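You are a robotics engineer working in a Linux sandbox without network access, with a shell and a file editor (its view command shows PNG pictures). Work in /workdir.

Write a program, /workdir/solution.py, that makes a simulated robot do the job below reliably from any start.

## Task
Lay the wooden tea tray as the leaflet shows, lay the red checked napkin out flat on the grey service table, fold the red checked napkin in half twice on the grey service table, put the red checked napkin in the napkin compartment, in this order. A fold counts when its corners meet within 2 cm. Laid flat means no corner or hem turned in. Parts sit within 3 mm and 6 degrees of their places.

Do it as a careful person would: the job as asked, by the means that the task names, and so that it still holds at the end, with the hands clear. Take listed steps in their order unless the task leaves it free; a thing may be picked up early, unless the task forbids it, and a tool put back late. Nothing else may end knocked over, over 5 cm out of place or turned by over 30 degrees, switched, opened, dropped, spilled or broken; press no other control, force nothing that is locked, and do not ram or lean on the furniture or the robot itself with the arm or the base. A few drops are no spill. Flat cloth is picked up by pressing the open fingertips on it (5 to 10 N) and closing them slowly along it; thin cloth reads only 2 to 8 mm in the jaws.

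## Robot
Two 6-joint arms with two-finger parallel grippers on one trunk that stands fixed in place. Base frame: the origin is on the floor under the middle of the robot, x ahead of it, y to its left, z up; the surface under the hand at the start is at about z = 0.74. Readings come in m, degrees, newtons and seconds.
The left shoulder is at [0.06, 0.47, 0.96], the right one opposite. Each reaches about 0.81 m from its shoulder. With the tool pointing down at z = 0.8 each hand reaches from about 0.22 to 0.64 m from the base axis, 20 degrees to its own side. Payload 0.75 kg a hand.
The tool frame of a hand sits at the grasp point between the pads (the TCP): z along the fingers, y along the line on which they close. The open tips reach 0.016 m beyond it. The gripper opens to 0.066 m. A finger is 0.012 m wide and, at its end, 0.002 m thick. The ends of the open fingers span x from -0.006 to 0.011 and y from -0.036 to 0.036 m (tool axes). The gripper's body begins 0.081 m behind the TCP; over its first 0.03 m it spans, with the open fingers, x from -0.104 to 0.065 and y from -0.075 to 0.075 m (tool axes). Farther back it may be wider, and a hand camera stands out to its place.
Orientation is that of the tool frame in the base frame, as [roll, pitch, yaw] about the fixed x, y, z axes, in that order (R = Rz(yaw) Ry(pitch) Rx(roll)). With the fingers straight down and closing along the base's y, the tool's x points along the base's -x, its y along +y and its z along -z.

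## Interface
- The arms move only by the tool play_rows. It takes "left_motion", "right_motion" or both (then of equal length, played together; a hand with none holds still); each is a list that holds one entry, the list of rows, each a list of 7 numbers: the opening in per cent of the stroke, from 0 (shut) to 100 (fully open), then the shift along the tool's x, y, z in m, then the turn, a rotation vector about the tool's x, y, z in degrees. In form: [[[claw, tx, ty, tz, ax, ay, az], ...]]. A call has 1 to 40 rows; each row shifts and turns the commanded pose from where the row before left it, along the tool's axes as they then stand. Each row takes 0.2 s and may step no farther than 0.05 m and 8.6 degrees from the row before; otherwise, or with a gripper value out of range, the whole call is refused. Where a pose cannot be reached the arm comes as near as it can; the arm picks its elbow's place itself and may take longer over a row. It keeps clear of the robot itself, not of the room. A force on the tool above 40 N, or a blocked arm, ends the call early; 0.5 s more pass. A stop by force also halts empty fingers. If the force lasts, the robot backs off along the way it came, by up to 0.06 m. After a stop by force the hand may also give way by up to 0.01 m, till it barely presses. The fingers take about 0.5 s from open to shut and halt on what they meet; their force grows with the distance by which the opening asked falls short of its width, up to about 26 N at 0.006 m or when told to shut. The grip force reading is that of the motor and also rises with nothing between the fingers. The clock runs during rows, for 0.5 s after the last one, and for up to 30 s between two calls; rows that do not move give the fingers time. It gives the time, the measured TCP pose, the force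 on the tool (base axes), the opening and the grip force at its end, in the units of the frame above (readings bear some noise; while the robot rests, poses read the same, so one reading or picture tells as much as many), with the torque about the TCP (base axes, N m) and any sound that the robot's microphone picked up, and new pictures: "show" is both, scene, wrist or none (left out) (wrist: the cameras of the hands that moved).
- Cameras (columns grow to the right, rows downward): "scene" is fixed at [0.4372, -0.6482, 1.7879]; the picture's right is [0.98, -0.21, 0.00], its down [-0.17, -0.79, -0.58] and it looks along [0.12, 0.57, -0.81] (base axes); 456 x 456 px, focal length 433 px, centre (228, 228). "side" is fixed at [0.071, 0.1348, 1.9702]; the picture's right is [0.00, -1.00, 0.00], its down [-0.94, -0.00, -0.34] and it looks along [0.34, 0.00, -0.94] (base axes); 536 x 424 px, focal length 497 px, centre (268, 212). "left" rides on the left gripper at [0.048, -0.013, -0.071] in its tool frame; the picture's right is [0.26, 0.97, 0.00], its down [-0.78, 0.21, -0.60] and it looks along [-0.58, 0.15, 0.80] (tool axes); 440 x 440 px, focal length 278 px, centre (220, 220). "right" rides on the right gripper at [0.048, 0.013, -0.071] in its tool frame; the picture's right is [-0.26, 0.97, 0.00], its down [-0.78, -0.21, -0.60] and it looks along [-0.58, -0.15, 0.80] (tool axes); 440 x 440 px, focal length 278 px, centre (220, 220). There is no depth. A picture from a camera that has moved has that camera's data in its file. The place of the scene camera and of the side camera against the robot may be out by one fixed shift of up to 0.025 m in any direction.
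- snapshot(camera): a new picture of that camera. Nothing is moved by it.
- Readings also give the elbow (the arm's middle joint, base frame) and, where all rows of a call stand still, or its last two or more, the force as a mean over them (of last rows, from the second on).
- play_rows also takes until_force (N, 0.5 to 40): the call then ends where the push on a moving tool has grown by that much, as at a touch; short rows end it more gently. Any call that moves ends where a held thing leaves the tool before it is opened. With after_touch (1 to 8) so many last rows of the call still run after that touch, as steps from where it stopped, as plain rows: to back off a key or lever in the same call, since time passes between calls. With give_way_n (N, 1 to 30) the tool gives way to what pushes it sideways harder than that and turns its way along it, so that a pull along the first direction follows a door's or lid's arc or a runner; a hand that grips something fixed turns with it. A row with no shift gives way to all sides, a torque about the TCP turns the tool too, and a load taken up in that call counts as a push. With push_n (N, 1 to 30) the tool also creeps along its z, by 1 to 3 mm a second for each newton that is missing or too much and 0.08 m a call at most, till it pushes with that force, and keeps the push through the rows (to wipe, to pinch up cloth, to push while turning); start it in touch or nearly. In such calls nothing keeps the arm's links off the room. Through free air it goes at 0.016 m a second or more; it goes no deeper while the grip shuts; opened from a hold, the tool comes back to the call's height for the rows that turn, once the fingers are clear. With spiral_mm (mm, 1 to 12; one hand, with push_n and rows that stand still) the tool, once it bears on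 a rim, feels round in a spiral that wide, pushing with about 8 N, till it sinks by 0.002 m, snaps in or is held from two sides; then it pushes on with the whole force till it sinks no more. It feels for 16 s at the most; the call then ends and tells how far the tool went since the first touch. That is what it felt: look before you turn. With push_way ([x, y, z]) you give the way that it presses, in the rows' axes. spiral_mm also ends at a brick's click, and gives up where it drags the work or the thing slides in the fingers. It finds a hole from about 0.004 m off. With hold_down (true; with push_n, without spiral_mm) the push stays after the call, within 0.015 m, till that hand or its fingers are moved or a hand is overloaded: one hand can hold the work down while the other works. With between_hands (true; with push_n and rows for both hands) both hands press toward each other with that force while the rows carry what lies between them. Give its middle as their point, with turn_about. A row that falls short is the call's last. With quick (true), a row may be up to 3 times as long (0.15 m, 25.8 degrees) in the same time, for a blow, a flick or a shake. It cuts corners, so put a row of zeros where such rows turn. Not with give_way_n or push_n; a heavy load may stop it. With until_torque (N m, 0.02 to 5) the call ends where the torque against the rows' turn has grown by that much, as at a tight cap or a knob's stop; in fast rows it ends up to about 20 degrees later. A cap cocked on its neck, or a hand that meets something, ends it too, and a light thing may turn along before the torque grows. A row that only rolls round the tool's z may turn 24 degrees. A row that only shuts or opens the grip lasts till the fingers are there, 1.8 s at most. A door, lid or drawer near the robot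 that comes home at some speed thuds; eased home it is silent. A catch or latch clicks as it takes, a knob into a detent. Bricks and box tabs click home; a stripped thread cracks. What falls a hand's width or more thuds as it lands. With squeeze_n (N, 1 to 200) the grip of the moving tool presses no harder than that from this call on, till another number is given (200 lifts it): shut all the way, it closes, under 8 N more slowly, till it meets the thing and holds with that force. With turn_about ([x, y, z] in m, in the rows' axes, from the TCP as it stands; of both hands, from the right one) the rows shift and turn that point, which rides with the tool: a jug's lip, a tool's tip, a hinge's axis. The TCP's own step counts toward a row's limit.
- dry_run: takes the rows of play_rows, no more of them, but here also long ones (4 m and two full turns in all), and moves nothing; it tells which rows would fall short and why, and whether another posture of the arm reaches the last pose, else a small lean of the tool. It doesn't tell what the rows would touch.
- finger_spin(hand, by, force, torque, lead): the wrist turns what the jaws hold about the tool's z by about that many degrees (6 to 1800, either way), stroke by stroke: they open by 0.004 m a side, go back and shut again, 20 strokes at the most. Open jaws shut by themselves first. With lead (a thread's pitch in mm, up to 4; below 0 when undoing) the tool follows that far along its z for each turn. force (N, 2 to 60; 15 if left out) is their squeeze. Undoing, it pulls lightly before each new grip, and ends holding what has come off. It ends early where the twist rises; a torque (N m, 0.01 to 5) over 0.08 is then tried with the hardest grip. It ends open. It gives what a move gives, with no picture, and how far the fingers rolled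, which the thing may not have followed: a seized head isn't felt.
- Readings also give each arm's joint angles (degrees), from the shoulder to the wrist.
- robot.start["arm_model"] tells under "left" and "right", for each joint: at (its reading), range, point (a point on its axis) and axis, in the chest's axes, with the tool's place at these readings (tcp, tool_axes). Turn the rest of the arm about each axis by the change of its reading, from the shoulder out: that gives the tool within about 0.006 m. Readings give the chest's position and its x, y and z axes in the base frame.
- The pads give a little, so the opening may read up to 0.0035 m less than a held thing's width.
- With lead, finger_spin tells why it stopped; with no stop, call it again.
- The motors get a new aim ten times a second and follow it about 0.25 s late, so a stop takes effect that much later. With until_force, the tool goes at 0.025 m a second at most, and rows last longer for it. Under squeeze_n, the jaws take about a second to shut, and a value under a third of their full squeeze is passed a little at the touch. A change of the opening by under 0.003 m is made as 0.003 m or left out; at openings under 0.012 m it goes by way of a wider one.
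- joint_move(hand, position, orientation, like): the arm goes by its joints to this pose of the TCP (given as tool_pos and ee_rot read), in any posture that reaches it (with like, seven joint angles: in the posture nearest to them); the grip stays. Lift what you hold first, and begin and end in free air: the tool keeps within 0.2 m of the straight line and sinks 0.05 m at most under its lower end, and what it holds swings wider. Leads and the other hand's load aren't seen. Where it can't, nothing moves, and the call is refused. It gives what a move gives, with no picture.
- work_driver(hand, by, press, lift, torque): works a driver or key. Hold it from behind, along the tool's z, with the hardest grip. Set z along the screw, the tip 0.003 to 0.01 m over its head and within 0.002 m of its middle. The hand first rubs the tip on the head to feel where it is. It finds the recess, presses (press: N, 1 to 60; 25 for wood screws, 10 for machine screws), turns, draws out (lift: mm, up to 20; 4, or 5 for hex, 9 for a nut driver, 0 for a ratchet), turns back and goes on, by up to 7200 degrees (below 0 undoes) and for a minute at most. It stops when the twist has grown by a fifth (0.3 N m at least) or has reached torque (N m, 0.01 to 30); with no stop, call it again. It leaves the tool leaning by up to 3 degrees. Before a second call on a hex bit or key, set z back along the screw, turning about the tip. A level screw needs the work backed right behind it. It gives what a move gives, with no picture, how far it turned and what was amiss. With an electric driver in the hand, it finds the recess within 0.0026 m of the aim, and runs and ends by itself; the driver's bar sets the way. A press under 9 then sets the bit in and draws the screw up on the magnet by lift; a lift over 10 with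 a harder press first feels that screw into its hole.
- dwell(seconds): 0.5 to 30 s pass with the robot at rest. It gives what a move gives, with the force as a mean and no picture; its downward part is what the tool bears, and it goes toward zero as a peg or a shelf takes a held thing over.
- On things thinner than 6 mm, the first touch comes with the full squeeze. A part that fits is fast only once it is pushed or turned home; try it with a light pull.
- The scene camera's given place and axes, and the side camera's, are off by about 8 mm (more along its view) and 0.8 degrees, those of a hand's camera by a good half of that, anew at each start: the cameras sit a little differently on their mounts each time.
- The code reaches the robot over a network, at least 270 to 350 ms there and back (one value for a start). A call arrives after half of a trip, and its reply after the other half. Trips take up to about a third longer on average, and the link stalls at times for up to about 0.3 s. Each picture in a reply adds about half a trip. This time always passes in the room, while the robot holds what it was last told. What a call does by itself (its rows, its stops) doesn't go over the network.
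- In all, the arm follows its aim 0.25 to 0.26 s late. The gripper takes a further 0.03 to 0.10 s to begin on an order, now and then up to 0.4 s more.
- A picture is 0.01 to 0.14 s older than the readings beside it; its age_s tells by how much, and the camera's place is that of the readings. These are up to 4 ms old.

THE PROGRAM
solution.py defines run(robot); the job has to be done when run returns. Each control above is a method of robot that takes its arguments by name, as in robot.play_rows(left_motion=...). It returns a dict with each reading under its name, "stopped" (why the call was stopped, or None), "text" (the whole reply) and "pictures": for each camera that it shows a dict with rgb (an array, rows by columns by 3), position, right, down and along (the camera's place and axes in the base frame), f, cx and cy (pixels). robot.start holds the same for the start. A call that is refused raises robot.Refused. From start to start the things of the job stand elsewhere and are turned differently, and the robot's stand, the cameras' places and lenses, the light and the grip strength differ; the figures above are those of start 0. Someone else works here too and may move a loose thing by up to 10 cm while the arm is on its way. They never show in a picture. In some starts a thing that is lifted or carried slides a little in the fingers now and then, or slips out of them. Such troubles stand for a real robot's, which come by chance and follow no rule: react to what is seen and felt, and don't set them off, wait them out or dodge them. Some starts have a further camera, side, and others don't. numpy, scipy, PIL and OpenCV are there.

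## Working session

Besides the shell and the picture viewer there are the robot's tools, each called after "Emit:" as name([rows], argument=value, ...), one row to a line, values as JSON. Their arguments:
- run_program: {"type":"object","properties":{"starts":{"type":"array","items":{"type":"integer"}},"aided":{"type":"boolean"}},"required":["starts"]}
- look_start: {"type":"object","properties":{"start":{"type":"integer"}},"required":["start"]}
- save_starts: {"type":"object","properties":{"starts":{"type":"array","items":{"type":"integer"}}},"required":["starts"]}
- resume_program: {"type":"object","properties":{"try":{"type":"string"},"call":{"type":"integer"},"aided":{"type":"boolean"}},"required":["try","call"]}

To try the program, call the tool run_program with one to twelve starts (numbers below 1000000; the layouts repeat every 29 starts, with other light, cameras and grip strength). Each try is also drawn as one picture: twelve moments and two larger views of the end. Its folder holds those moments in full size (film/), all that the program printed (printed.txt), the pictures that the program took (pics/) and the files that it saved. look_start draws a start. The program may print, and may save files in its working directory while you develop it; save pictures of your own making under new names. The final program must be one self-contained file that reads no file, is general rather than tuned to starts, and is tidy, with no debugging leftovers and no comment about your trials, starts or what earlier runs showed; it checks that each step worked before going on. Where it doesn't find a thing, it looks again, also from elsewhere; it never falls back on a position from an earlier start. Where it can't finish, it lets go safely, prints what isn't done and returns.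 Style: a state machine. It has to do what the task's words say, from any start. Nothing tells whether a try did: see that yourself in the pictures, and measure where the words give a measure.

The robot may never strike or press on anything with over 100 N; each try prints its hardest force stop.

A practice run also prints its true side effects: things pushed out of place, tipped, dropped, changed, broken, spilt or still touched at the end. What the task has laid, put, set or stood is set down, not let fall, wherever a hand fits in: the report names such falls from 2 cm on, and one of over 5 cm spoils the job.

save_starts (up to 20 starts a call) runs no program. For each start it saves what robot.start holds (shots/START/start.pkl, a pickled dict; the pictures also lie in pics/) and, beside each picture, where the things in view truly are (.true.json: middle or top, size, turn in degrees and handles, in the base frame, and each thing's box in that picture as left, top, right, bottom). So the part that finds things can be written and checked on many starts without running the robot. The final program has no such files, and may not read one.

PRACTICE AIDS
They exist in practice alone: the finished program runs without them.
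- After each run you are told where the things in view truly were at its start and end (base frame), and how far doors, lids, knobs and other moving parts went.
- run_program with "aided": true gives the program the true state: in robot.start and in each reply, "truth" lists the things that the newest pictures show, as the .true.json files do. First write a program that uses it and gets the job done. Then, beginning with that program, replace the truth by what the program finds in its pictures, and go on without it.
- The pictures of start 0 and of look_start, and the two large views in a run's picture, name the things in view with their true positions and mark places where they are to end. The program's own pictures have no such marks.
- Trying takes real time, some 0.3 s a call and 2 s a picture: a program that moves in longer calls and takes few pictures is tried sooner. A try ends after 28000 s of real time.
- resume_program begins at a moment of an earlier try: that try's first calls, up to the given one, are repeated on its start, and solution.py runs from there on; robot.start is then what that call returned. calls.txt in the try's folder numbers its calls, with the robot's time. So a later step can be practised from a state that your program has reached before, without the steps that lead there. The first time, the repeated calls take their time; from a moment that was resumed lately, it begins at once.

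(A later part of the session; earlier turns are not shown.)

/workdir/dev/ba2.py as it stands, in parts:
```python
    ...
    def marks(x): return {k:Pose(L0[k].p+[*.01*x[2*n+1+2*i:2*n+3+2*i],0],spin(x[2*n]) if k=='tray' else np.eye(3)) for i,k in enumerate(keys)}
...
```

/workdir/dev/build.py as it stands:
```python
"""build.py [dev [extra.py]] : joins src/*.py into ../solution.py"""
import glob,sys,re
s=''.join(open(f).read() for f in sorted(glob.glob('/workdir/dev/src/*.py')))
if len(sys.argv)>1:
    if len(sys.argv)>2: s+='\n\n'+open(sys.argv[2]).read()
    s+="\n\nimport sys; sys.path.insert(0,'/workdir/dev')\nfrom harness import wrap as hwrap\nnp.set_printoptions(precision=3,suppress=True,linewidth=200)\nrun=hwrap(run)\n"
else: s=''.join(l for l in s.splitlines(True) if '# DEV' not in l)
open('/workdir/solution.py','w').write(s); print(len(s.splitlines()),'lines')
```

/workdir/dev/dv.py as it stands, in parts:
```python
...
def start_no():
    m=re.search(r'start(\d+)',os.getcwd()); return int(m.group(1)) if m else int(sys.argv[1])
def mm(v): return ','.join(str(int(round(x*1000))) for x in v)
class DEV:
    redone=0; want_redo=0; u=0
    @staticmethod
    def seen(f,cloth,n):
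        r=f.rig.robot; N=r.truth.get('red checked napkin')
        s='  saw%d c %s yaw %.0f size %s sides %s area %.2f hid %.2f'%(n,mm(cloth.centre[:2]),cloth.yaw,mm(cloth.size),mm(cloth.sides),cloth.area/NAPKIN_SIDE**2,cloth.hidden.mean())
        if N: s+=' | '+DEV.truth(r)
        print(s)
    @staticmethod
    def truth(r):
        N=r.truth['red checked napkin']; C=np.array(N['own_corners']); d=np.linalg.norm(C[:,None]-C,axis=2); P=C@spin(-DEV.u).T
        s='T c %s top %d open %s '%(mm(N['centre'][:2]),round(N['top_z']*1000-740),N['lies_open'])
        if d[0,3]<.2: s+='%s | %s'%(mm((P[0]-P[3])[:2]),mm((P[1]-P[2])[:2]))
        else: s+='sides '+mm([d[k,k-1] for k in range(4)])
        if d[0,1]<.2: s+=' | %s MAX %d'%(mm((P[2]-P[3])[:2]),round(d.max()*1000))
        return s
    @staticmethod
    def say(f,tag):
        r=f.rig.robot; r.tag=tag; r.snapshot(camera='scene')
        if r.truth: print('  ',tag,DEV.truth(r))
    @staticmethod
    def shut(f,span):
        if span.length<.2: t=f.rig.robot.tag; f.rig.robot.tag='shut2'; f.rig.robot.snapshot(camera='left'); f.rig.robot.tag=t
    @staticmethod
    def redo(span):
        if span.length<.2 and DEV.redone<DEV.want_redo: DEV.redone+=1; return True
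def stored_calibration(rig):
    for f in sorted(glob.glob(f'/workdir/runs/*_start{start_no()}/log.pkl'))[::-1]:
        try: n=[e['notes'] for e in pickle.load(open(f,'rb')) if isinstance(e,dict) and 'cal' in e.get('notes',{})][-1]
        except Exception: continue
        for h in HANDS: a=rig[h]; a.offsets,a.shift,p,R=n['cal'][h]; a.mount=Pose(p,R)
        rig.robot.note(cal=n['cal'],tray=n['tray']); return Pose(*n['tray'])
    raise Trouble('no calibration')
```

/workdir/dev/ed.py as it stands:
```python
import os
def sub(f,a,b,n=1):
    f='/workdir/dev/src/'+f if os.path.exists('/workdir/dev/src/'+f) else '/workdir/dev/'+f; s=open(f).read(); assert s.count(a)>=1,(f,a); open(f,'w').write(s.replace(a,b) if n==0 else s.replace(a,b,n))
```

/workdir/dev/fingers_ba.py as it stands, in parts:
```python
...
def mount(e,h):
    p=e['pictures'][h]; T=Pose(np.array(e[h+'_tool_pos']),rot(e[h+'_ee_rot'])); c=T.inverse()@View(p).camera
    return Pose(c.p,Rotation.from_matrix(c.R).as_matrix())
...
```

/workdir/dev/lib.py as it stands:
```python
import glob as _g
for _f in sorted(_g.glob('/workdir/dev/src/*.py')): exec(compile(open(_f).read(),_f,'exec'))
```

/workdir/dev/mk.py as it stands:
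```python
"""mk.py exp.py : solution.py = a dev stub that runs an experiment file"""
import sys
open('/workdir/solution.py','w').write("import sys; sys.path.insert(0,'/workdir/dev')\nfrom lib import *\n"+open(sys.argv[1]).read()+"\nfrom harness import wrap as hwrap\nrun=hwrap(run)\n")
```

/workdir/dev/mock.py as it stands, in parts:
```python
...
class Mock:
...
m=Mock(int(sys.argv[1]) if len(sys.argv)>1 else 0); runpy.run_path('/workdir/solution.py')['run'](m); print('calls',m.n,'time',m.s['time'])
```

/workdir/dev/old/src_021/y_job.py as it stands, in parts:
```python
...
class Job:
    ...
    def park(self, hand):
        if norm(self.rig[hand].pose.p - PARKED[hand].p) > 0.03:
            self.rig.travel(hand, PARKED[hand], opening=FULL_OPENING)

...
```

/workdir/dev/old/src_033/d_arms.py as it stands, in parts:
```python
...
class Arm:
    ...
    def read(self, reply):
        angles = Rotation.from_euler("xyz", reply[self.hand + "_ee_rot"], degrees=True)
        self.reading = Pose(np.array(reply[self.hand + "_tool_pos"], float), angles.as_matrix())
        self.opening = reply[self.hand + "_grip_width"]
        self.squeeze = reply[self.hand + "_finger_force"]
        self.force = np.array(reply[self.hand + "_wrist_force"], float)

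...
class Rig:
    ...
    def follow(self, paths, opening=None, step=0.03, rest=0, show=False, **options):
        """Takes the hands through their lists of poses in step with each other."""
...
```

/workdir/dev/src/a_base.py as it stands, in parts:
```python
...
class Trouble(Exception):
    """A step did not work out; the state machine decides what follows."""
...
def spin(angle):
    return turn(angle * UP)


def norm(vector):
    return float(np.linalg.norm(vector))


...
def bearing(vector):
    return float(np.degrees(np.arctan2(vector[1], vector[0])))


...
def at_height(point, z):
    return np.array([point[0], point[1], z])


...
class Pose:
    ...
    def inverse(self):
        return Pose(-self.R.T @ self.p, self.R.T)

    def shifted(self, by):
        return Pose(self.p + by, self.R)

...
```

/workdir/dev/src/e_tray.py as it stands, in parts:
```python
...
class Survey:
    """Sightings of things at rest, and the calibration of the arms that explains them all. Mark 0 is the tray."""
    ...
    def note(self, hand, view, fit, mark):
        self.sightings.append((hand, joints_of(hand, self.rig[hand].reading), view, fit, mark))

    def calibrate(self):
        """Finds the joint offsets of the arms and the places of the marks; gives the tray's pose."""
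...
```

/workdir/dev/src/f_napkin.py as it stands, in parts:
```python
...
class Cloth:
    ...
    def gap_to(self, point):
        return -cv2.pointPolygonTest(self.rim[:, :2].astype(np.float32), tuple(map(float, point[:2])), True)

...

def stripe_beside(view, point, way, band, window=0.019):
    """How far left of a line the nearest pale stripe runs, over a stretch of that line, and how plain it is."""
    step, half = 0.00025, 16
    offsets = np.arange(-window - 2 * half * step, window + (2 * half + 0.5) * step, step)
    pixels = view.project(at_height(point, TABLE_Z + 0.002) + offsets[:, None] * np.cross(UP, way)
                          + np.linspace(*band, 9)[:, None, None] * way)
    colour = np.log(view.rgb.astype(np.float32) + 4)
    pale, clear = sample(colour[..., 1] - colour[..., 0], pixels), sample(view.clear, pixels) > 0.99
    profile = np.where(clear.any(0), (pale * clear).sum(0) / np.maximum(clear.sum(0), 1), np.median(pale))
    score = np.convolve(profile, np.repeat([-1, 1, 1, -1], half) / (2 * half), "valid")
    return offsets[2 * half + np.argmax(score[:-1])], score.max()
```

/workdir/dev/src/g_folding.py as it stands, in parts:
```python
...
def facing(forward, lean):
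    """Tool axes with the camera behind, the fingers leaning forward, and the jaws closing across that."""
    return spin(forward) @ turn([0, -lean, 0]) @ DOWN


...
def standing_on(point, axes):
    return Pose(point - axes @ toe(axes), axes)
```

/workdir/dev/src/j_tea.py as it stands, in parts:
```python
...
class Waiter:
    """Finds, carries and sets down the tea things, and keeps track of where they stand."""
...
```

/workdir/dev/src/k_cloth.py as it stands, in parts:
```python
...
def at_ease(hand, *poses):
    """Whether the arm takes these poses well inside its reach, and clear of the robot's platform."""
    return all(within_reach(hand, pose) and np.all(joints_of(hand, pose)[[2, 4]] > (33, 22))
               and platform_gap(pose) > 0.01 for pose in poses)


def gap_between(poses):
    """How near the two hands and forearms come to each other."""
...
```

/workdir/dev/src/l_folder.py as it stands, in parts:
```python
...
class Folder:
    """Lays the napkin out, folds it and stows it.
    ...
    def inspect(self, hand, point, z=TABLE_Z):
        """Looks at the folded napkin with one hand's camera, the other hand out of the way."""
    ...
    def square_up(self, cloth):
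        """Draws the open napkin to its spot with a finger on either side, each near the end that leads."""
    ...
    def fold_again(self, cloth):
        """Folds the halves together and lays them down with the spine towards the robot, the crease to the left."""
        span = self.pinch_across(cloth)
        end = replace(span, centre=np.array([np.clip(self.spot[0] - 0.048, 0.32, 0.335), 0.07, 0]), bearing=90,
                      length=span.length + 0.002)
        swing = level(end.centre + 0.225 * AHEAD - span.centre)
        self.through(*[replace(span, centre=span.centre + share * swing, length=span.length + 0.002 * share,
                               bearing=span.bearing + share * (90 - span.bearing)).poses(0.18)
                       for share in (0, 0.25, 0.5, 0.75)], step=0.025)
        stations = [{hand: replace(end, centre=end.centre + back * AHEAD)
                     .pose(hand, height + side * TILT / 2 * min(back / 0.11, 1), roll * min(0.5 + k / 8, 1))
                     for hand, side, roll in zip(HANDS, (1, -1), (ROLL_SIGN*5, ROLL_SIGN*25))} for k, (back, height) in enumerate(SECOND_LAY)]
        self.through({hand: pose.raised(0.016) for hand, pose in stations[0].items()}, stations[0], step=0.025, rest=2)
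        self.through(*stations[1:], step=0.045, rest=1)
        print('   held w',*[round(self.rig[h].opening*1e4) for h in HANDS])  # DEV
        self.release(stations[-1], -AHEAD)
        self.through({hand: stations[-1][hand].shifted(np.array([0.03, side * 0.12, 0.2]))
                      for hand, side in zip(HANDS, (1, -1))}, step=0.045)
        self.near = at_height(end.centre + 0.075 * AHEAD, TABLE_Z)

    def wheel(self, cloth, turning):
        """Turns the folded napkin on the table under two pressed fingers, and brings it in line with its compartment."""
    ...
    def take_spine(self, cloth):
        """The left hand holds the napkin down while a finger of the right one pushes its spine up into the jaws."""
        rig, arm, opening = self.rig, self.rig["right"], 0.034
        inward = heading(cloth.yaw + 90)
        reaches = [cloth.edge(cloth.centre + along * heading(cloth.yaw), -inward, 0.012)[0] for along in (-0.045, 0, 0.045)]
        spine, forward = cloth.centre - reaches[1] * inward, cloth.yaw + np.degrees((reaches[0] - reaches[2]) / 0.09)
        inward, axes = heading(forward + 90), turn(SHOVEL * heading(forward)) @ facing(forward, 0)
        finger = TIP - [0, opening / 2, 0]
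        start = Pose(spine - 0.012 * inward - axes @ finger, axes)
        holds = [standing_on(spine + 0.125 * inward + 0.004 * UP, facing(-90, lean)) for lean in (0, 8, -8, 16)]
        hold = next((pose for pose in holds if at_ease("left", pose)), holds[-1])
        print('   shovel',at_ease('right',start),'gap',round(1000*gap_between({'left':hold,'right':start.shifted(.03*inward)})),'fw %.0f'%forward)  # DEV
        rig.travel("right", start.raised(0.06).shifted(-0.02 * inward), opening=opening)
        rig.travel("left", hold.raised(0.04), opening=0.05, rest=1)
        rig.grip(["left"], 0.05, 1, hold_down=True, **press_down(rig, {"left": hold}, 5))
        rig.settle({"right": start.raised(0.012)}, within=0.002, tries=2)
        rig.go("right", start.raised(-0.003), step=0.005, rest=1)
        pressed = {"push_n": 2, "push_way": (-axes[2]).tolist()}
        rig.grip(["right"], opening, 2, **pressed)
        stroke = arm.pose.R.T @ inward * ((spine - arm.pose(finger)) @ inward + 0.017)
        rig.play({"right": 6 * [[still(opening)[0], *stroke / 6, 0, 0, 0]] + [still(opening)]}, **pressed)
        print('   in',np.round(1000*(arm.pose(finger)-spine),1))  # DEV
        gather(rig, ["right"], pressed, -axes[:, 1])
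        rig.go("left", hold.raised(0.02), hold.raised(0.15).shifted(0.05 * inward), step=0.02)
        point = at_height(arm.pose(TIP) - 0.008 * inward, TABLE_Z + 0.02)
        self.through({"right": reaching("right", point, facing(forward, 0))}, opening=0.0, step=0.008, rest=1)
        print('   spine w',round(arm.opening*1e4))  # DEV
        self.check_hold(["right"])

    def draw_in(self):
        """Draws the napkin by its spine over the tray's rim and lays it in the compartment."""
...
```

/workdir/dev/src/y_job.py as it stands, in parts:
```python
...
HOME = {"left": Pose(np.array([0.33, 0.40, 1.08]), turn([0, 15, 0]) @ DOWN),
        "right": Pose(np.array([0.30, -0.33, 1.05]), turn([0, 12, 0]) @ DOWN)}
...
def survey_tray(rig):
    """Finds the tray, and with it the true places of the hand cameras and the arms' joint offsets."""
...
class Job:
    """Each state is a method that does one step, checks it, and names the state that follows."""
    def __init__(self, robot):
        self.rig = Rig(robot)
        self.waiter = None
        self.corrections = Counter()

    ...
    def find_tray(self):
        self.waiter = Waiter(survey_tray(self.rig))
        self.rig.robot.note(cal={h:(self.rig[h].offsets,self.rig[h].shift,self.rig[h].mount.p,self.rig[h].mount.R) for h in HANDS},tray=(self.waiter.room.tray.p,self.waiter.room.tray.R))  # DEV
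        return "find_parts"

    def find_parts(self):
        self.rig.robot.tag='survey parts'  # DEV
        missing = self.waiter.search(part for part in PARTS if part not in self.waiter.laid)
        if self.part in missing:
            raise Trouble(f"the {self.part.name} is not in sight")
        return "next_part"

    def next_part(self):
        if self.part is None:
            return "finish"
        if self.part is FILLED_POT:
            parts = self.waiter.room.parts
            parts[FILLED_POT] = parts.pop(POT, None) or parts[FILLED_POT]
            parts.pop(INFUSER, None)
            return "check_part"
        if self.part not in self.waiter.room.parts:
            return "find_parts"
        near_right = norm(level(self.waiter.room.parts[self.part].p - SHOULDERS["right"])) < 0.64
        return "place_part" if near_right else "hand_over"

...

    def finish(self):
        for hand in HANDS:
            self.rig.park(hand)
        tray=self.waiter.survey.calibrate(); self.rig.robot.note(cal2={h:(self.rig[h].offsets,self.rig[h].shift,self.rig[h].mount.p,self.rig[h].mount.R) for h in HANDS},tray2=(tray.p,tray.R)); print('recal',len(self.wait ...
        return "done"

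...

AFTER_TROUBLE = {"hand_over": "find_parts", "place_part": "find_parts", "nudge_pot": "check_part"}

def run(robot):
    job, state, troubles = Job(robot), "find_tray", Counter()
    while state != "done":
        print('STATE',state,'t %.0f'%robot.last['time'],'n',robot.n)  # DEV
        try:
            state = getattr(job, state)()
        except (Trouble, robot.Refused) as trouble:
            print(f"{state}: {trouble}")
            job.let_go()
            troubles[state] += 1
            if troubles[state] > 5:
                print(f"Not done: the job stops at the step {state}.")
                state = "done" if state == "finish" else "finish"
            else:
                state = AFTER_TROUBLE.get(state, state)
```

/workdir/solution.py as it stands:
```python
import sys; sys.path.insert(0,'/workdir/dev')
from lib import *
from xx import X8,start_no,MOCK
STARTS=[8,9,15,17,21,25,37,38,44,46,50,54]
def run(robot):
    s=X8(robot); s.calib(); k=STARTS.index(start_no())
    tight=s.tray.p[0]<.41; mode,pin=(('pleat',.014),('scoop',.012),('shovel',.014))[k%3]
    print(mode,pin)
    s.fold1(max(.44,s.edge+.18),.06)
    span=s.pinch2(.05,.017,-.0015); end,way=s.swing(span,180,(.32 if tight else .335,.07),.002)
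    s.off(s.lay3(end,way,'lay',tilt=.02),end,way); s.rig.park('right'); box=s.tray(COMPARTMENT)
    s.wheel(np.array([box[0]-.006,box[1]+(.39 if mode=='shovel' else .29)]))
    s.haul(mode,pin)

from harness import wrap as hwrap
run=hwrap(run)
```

```bash
cd /workdir/dev; python3 - <<'EOF'
from ed import sub
sub('l_folder.py','(ROLL_SIGN*5, ROLL_SIGN*25)','(-5, -25)')
sub('y_job.py','''        self.waiter = None
''','''        self.waiter = self.folder = self.cloth = None
''')
sub('y_job.py','''        self.waiter = Waiter(survey_tray(self.rig))
''','''        self.waiter = Waiter(survey_tray(self.rig))
        self.folder = Folder(self.rig, self.waiter.room)
''')
sub('y_job.py','''            raise Trouble(f"the {self.part.name} is not in sight")
        return "next_part"
''','''            raise Trouble(f"the {self.part.name} is not in sight")
        return "next_part" if self.cloth else "free_parts"

    def free_parts(self):
        """A napkin that lies against or over one of the tea things is drawn off it first."""
        self.cloth = self.folder.survey()
        print('  gaps',*['%.0f'%(1000*self.cloth.gap_to(pose.p)) for pose in self.waiter.room.parts.values()])  # DEV
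        if all(self.cloth.gap_to(pose.p) > 0.035 for pose in self.waiter.room.parts.values()):
            return "next_part"
        self.folder.square_up(self.cloth)
        return "find_parts"
''')
sub('y_job.py','''        if self.part is None:
            return "finish"''','''        if self.part is None:
            return "recalibrate"''')
sub('y_job.py','''    def finish(self):
        for hand in HANDS:
            self.rig.park(hand)
        tray=self.waiter.survey.calibrate(); self.rig.robot.note(cal2={h:(self.rig[h].offsets,self.rig[h].shift,self.rig[h].mount.p,self.rig[h].mount.R) for h in HANDS},tray2=(tray.p,tray.R)); print('recal',len(self.waiter.survey.sightings),len(self.waiter.survey.marks))  # DEV
''','''    def recalibrate(self):
        """Both cameras have now seen the same things in the middle of the table, which ties the arms together."""
        survey, room = self.waiter.survey, self.waiter.room
        since = survey.marks[0].inverse() @ room.tray
        room.tray = survey.calibrate() @ since
        self.rig.robot.note(cal2={h:(self.rig[h].offsets,self.rig[h].shift,self.rig[h].mount.p,self.rig[h].mount.R) for h in HANDS},tray2=(room.tray.p,room.tray.R))  # DEV
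        return "check_flat"

    def check_flat(self):
        self.cloth = self.folder.survey()
        pose = self.cloth.pose
        if self.corrections["flat"] < 2 and (norm(pose.p - self.folder.spot) > 0.015 or abs(bearing(pose.R[:, 0])) > 4):
            self.corrections["flat"] += 1
            return "lay_flat"
        return "fold_once"

    def lay_flat(self):
        self.folder.square_up(self.cloth)
        return "check_flat"

    def fold_once(self):
        self.folder.fold_once(self.cloth)
        return "check_first_fold"

    def check_first_fold(self):
        self.cloth = self.folder.survey()
        return "fold_again"

    def fold_again(self):
        self.folder.fold_again(self.cloth)
        return "check_second_fold"

    def check_second_fold(self):
        self.cloth = self.folder.inspect("left", self.folder.near)
        return "turn_napkin"

    def turn_napkin(self):
        self.folder.wheel(self.cloth, 90 - self.cloth.yaw)
        return "take_napkin"

    def take_napkin(self):
        self.folder.take_spine(self.folder.inspect("right", self.folder.near))
        return "stow_napkin"

    def stow_napkin(self):
        self.folder.draw_in()
        return "check_napkin"

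    def check_napkin(self):
        self.cloth = self.folder.inspect("right", self.folder.near, TABLE_Z + TRAY_FLOOR)
        print('  in box',mm((self.cloth.centre-self.waiter.room.tray(COMPARTMENT))[:2]),'tray',mm((self.rig.robot.truth['wooden tea tray']['centre']-self.waiter.room.tray.p)[:2]) if self.rig.robot.truth else '')  # DEV
        return "finish"

    def finish(self):
        for hand in HANDS:
            self.rig.park(hand)
''')
sub('y_job.py','''"nudge_pot": "check_part"}''','''"nudge_pot": "check_part",
                 "lay_flat": "check_flat", "fold_once": "check_flat", "fold_again": "check_first_fold"}''')
sub('y_job.py','''    job, state, troubles = Job(robot), "find_tray", Counter()
''','''    job, state, troubles = Job(robot), "find_tray", Counter()
    state=DEV.begin(job)  # DEV
''')
sub('y_job.py','''        print('STATE',state,'t %.0f'%robot.last['time'],'n',robot.n)  # DEV
''','''        state=DEV.enter(job,state)  # DEV
''')
sub('dv.py','''    @staticmethod
    def seen(''','''    napkin_only=False; verbose=True
    @staticmethod
    def begin(job):
        if not DEV.napkin_only: return 'find_tray'
        r=job.rig.robot; tray=stored_calibration(job.rig); S=Survey(job.rig); S.marks=[tray]; job.waiter=Waiter(S); job.folder=Folder(job.rig,job.waiter.room)
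        for part,n in zip(PARTS,('small steel teapot','tea infuser','teapot lid','clay cup')):
            if n in r.truth: job.waiter.room.parts[part]=Pose(at_height(r.truth[n]['centre'],TABLE_Z))
        job.rig.follow({h:[HOME[h]] for h in HANDS},opening=FULL_OPENING,step=.045)
        return 'check_flat'
    @staticmethod
    def enter(job,state):
        r=job.rig.robot; r.tag=state
        if state=='check_second_fold': DEV.u=90
        if state=='take_napkin': DEV.u=180
        if DEV.verbose: print('STATE',state,'t %.0f'%r.last['time'],'n',r.n)
        return state
    @staticmethod
    def seen(''')
EOF
python3 - <<'EOF'
import sys; sys.path.insert(0,'/workdir/dev')
from common import *
t=truth(8); print(t['wooden tea tray']); print(t['red checked napkin'])
EOF
cat > n1.py <<'EOF'
exec(open('/workdir/dev/dv.py').read())
DEV.napkin_only=True; DEV.verbose=False
EOF
cat mock2.py | head -60
```

```text
{'name': 'wooden tea tray', 'centre': [0.388, -0.305, 0.753], 'size': [0.246, 0.352, 0.026], 'yaw': -90.0, 'tilt': 0, 'foot_top_z': [0.74, 0.766]}
{'name': 'red checked napkin', 'centre': [0.433, 0.08, 0.741], 'corners': [[0.601, -0.069, 0.744], [0.576, 0.253, 0.741], [0.254, 0.235, 0.741], [0.279, -0.087, 0.741]], 'top_z': 0.745, 'own_corners': [[0.254, 0.235, 0.741], [0.279, -0.087, 0.741], [0.601, -0.069, 0.744], [0.576, 0.253, 0.741]], 'lies_open': 1.0, 'box': [0, 0, 243, 246]}
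"""Smoke test with stubbed vision: kinematics, planning and call limits only."""
import sys,types
src=open('/workdir/dev/mock.py').read().split("os.makedirs")[0]; exec(src)
from partdata import NAMES,tpose
import time
os.makedirs('/tmp/mock',exist_ok=True); os.chdir('/tmp/mock')
for k in map(int,sys.argv[1:]):
    G={}; exec(compile(open('/workdir/solution.py').read(),'solution.py','exec'),G); m=Mock(k); T=truth(k%29); Pose=G['Pose']
    tr=T.get('wooden tea tray',{'centre':[.488,-.305]})['centre']
    def st(rig):
        s=G['Survey'](rig); s.new_mark(Pose(np.array([tr[0],tr[1],.74]))); s.note=lambda *a:None; return s
    G['survey_tray']=st
    at={p:tpose(T[NAMES[p.name]],p.name) for p in G['PARTS']}; at={p:Pose(P.p,P.R) for p,P in at.items()}
    A=lambda p:at[G['POT'] if p is G['FILLED_POT'] else p]
    G['spot_part']=lambda v,p,near,span,rises=0:(2,G['Fit'](Pose(A(p).p),1,1,0,0,0)); G['turn_pot']=lambda s,span=0:(at[G['POT']],9)
    W=G['Waiter']; W.in_hand=lambda s,h,p,held,span:held
    mo=W.miss_of; cnt={}
    def miss(s,p):
        mo(s,p); s.room.parts[p]=A(p).shifted(np.array([.002,-.003,0])); cnt[p]=cnt.get(p,0)+1; return 2 if cnt[p]==1 else 0
    W.miss_of=miss; W.follow_tray=lambda s,v:None
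    def carry(s,h,p,held,route,step):
        s.rig.go(h,*route,step=step,rest=1,show=True); z=max((P@held).p[2] for P in route)-.74
        if len(route)>2: print('ROUTE',h,p.name,len(route),'zmax %.3f'%z,'unreach',sum(not G['within_reach'](h,P) for P in route))
    W.carry=carry; lg=W.let_go
    def let_go(s,h,p): at[G['POT'] if p is G['FILLED_POT'] else p]=s.room.parts[p]; lg(s,h,p)
    W.let_go=let_go; tk=W.take
    def take(s,h,p,src,t): print('GRIP',h,p.name,np.round(src.p[:2],2),'lean %.0f'%np.degrees(np.arccos(-t.R[2,2])),np.round(G['joints_of'](h,t))); return tk(s,h,p,src,t)
    W.take=take; t0=time.time(); G['run'](m); print('start',k,'calls',m.n,'time',m.s['time'],'cpu %.0f'%(time.time()-t0))
    os.system(f'cp out.txt out{k}.txt')
```

```bash
cd /workdir/dev; cat > mock3.py <<'EOF'
"""Smoke test of the napkin phase with a made-up napkin: kinematics and call limits only."""
import sys,types,time
src=open('/workdir/dev/mock.py').read().split("os.makedirs")[0]; exec(src)
os.makedirs('/tmp/mock',exist_ok=True); os.chdir('/tmp/mock')
for k in map(int,sys.argv[1:]):
    sys.argv[1]=str(k)
    G={}; exec(compile(open('/workdir/solution.py').read(),'solution.py','exec'),G); m=Mock(k); T=truth(k%29); Pose=G['Pose']; spin=G['spin']
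    tr=T.get('wooden tea tray',{'centre':[.488,-.305]})['centre']; G['stored_calibration']=lambda rig:Pose(np.array([tr[0],tr[1],.74]))
    C=np.array(T['red checked napkin']['own_corners']); S=dict(c=G['at_height'](C.mean(0),.74),yaw=G['bearing'](C[3]-C[0]),size=np.array([.322,.322]))
    Real=G['Cloth']
    class Fake(Real):
        def __init__(s,views,near,*a,**kw):
            s.centre,s.yaw,s.size=S['c'],S['yaw'],S['size']; s.area=s.size.prod(); s.hidden=np.zeros(4,bool)
            s.corners=Pose(s.centre,spin(s.yaw))(np.array([[1,1,0],[-1,1,0],[-1,-1,0],[1,-1,0]])*[*s.size/2,0]); s.rim=s.corners
        def edge(s,start,way,breadth=0):
            R=spin(s.yaw); p=R.T@(start-s.centre); w=R.T@way; i=np.argmax(np.abs(w[:2])); return (np.sign(w[i])*s.size[i]/2-p[i])/w[i],.015
    G['Cloth']=Fake; G['stripe_beside']=lambda *a,**k:(.0035,1)
    F=G['Folder']
    def after(name,size,yaw=0):
        f=getattr(F,name)
        def g(s,*a,**kw): r=f(s,*a,**kw); S.update(c=s.near.copy(),yaw=yaw,size=np.array(size)); return r
        setattr(F,name,g)
    after('square_up',[.322,.322]); after('fold_once',[.168,.322]); after('fold_again',[.168,.168]); after('wheel',[.168,.168]); after('draw_in',[.168,.168])
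    t0=time.time(); G['run'](m); print('start',k,'calls',m.n,'time',m.s['time'],'cpu %.0f'%(time.time()-t0)); os.system(f'cp out.txt out{k}.txt')
EOF
python3 mk.py n1.py; python3 mock3.py 8; cat /tmp/mock/out.txt
```

```text
Traceback (most recent call last):
  File "/workdir/dev/harness.py", line 27, in run
    try: fn(r)
         ~~^^^
  File "/workdir/dev/src/y_job.py", line 191, in run
    state=DEV.begin(job)  # DEV
          ^^^
NameError: name 'DEV' is not defined
NameError: name 'DEV' is not defined | real 0
start 8 calls 0 time 0.0 cpu 0
Traceback (most recent call last):
  File "/workdir/dev/harness.py", line 27, in run
    try: fn(r)
         ~~^^^
  File "/workdir/dev/src/y_job.py", line 191, in run
    state=DEV.begin(job)  # DEV
          ^^^
NameError: name 'DEV' is not defined
```

```bash
cd /workdir/dev; python3 build.py dev n1.py; python3 mock3.py 8; cat /tmp/mock/out.txt
```

```text
1918 lines
  in box 0,0 tray 0,0 | real 2
start 8 calls 80 time 174.79999999999995 cpu 2
  saw2 c 428,83 yaw 3 size 322,322 sides 322,322,322,322 area 1.00 hid 0.00 | T c 433,80 top 5 open 1.0 sides 323,323,323,323
   drag left -110 135 0 lead -130
   drag right -110 135 0 lead -130
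  saw2 c 368,50 yaw 0 size 322,322 sides 322,322,322,322 area 1.00 hid 0.00 | T c 433,80 top 5 open 1.0 sides 323,323,323,323
   end left reach 15.0 strip 15.0 offset 3.5 1
   end right reach 15.0 strip 15.0 offset 3.5 1
   land 2.4 2.0
   shut w 20 20 drift -0.0 0.0
  saw2 c 365,60 yaw 0 size 168,322 sides 168,322,168,322 area 0.52 hid 0.00 | T c 433,80 top 5 open 1.0 sides 323,323,323,323
   end left reach 12.0 strip 15.0 offset 3.5 1
   end right reach 6.0 strip 15.0 offset 3.5 1
   land 0.0 -2.8
   balanced 0.0 -5.2 along -7.1 -4.2 (8, 18)
   shut w 20 20 drift 0.0 0.0
   held w 20 20
  saw1 c 395,70 yaw 0 size 168,168 sides 168,168,168,168 area 0.27 hid 0.00 | T c 433,80 top 5 open 1.0 sides 323,323,323,323
  saw1 c 313,25 yaw 0 size 168,168 sides 168,168,168,168 area 0.27 hid 0.00 | T c 433,80 top 5 open 1.0 sides 323,323,323,323
   shovel True gap -30 fw 0
   in [ 1.4 17.4 -2.8]
   spine w 20
  saw1 c 319,-305 yaw 0 size 168,168 sides 168,168,168,168 area 0.27 hid 0.00 | T c 433,80 top 5 open 1.0 sides 323,323,323,323
  in box 0,0 tray 0,0
```

```bash
cd /workdir/dev; python3 - <<'EOF'
from ed import sub
sub('l_folder.py','''        holds = [standing_on(spine + 0.125 * inward + 0.004 * UP, facing(-90, lean)) for lean in (0, 8, -8, 16)]
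        hold = next((pose for pose in holds if at_ease("left", pose)), holds[-1])
''','''        hold = max((standing_on(spine + 0.125 * inward + 0.004 * UP, facing(*option))
                    for option in product((90, -90), sorted(range(-24, 25, 4), key=abs))),
                   key=lambda pose: (at_ease("left", pose),
                                     min(gap_between({"left": pose, "right": start.shifted(0.03 * inward)}), 0.02)))
''')
sub('l_folder.py',"""'fw %.0f'%forward)""","""'fw %.0f'%forward,np.round(hold.R[:,2],2),np.round(hold.R[:,0],2))""")
EOF
python3 build.py dev n1.py; python3 mock3.py 8 5 14 18 15 28 24 26 6 17 9 21; cd /tmp/mock; for k in 8 5 14 18 15 28 24 26 6 17 9 21; do echo $k; grep -v -e saw -e '   end' -e land -e ' w ' -e ' in ' out$k.txt; done
```

```text
1920 lines
  in box 0,0 tray 0,0 | real 2
start 8 calls 80 time 174.79999999999995 cpu 2
  in box 0,0 tray 0,0 | real 2
start 5 calls 86 time 184.2 cpu 2
  in box 0,0 tray 0,0 | real 2
start 14 calls 86 time 184.6 cpu 2
  in box 0,0 tray 0,0 | real 2
start 18 calls 86 time 183.79999999999998 cpu 2
  in box 0,0 tray 0,0 | real 2
start 15 calls 86 time 183.2 cpu 2
  in box 0,0 tray 0,0 | real 2
start 28 calls 86 time 183.4 cpu 2
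  in box 0,0 tray 0,0 | real 2
start 24 calls 80 time 176.39999999999995 cpu 2
Traceback (most recent call last):
  File "/workdir/dev/harness.py", line 27, in run
    try: fn(r)
         ~~^^^
  File "solution.py", line 1901, in run
    state = getattr(job, state)()
  File "solution.py", line 1874, in check_napkin
    print('  in box',mm((self.cloth.centre-self.waiter.room.tray(COMPARTMENT))[:2]),'tray',mm((self.rig.robot.truth['wooden tea tray']['centre']-self.waiter.room.tray.p)[:2]) if self.rig.robot.truth else '')  # DEV
                                                                                               ~~~~~~~~~~~~~~~~~~~~^^^^^^^^^^^^^^^^^^^
KeyError: 'wooden tea tray'
KeyError: 'wooden tea tray' | real 2
start 26 calls 85 time 181.6 cpu 2
  in box 0,0 tray 0,0 | real 2
start 6 calls 86 time 183.6 cpu 2
  in box 0,0 tray 0,0 | real 2
start 17 calls 86 time 184.6 cpu 2
  in box 0,0 tray 0,0 | real 2
start 9 calls 86 time 183.79999999999998 cpu 2
  in box 0,0 tray 0,0 | real 2
start 21 calls 86 time 182.79999999999995 cpu 2
8
   drag left -110 135 0 lead -130
   drag right -110 135 0 lead -130
   balanced 0.0 -5.2 along -7.1 -4.2 (8, 18)
   shovel True gap 21 fw 0 [-0.   -0.07 -1.  ] [-0.   -1.    0.07]
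5
   drag left 130 135 0 lead 130
   drag right -110 110 0 lead -130
   balanced 0.0 -5.2 along -7.1 -4.2 (8, 18)
   shovel True gap 21 fw 0 [-0.   -0.07 -1.  ] [-0.   -1.    0.07]
14
   drag left 130 135 0 lead 130
   drag right 50 135 10 lead 41
   balanced 0.0 -5.2 along -7.1 -4.2 (8, 18)
   shovel True gap 21 fw 0 [-0.   -0.07 -1.  ] [-0.   -1.    0.07]
18
   drag left -70 135 0 lead -130
   drag right 110 110 20 lead 130
   balanced 0.0 -5.2 along -7.1 -4.2 (8, 18)
   shovel True gap 21 fw 0 [-0.   -0.07 -1.  ] [-0.   -1.    0.07]
15
   drag left -110 135 0 lead -104
   drag right -130 135 0 lead -130
   balanced 0.0 -5.2 along -7.1 -4.2 (8, 18)
   shovel True gap 21 fw 0 [-0.   -0.07 -1.  ] [-0.   -1.    0.07]
28
   drag left 90 135 20 lead 130
   drag right -130 110 0 lead -130
   balanced 0.0 -5.1 along -5.0 -4.5 (4, 20)
   shovel True gap 21 fw 0 [-0.   -0.07 -1.  ] [-0.   -1.    0.07]
24
   drag left -70 135 0 lead -130
   drag right -110 135 0 lead -109
   balanced 0.0 -5.2 along -7.1 -4.2 (8, 18)
   shovel True gap 21 fw 0 [-0.   -0.07 -1.  ] [-0.   -1.    0.07]
26
   drag left -30 135 0 lead -130
   drag right 110 135 20 lead 130
   balanced 0.0 -5.1 along -5.0 -4.5 (4, 20)
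   shovel True gap 21 fw 0 [-0.   -0.07 -1.  ] [-0.   -1.    0.07]
Traceback (most recent call last):
KeyError: 'wooden tea tray'
6
   drag left 130 135 0 lead 130
   drag right 110 135 10 lead 130
   balanced 0.0 -5.2 along -7.1 -4.2 (8, 18)
   shovel True gap 21 fw 0 [-0.   -0.07 -1.  ] [-0.   -1.    0.07]
17
   drag left 110 135 10 lead 130
   drag right -130 135 0 lead -130
   balanced 0.0 -5.2 along -7.1 -4.2 (8, 18)
   shovel True gap 21 fw 0 [-0.   -0.07 -1.  ] [-0.   -1.    0.07]
9
   drag left 90 135 0 lead 85
   drag right -90 135 0 lead -130
   balanced 0.0 -5.2 along -7.1 -4.2 (8, 18)
   shovel True gap 21 fw 0 [-0.   -0.07 -1.  ] [-0.   -1.    0.07]
21
   drag left -130 135 0 lead -130
   drag right -130 135 0 lead -130
   balanced 0.0 -5.2 along -7.1 -4.2 (8, 18)
   shovel True gap 21 fw 0 [-0.   -0.07 -1.  ] [-0.   -1.    0.07]
```

```bash
cd /workdir/dev; python3 - <<'EOF'
from ed import sub
sub('y_job.py',"""mm((self.rig.robot.truth['wooden tea tray']['centre']-self.waiter.room.tray.p)[:2]) if self.rig.robot.truth else '')""","""mm((self.rig.robot.truth['wooden tea tray']['centre']-self.waiter.room.tray.p)[:2]) if 'wooden tea tray' in self.rig.robot.truth else '')""")
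EOF
cat > n1.py <<'EOF'
exec(open('/workdir/dev/dv.py').read())
DEV.napkin_only=True; DEV.verbose=False; DEV.want_redo=start_no() in (9,21,17)
EOF
python3 build.py dev n1.py; python3 mock3.py 9
```

```text
1920 lines
  in box 0,0 tray 0,0 | real 3
start 9 calls 108 time 218.39999999999998 cpu 3
```

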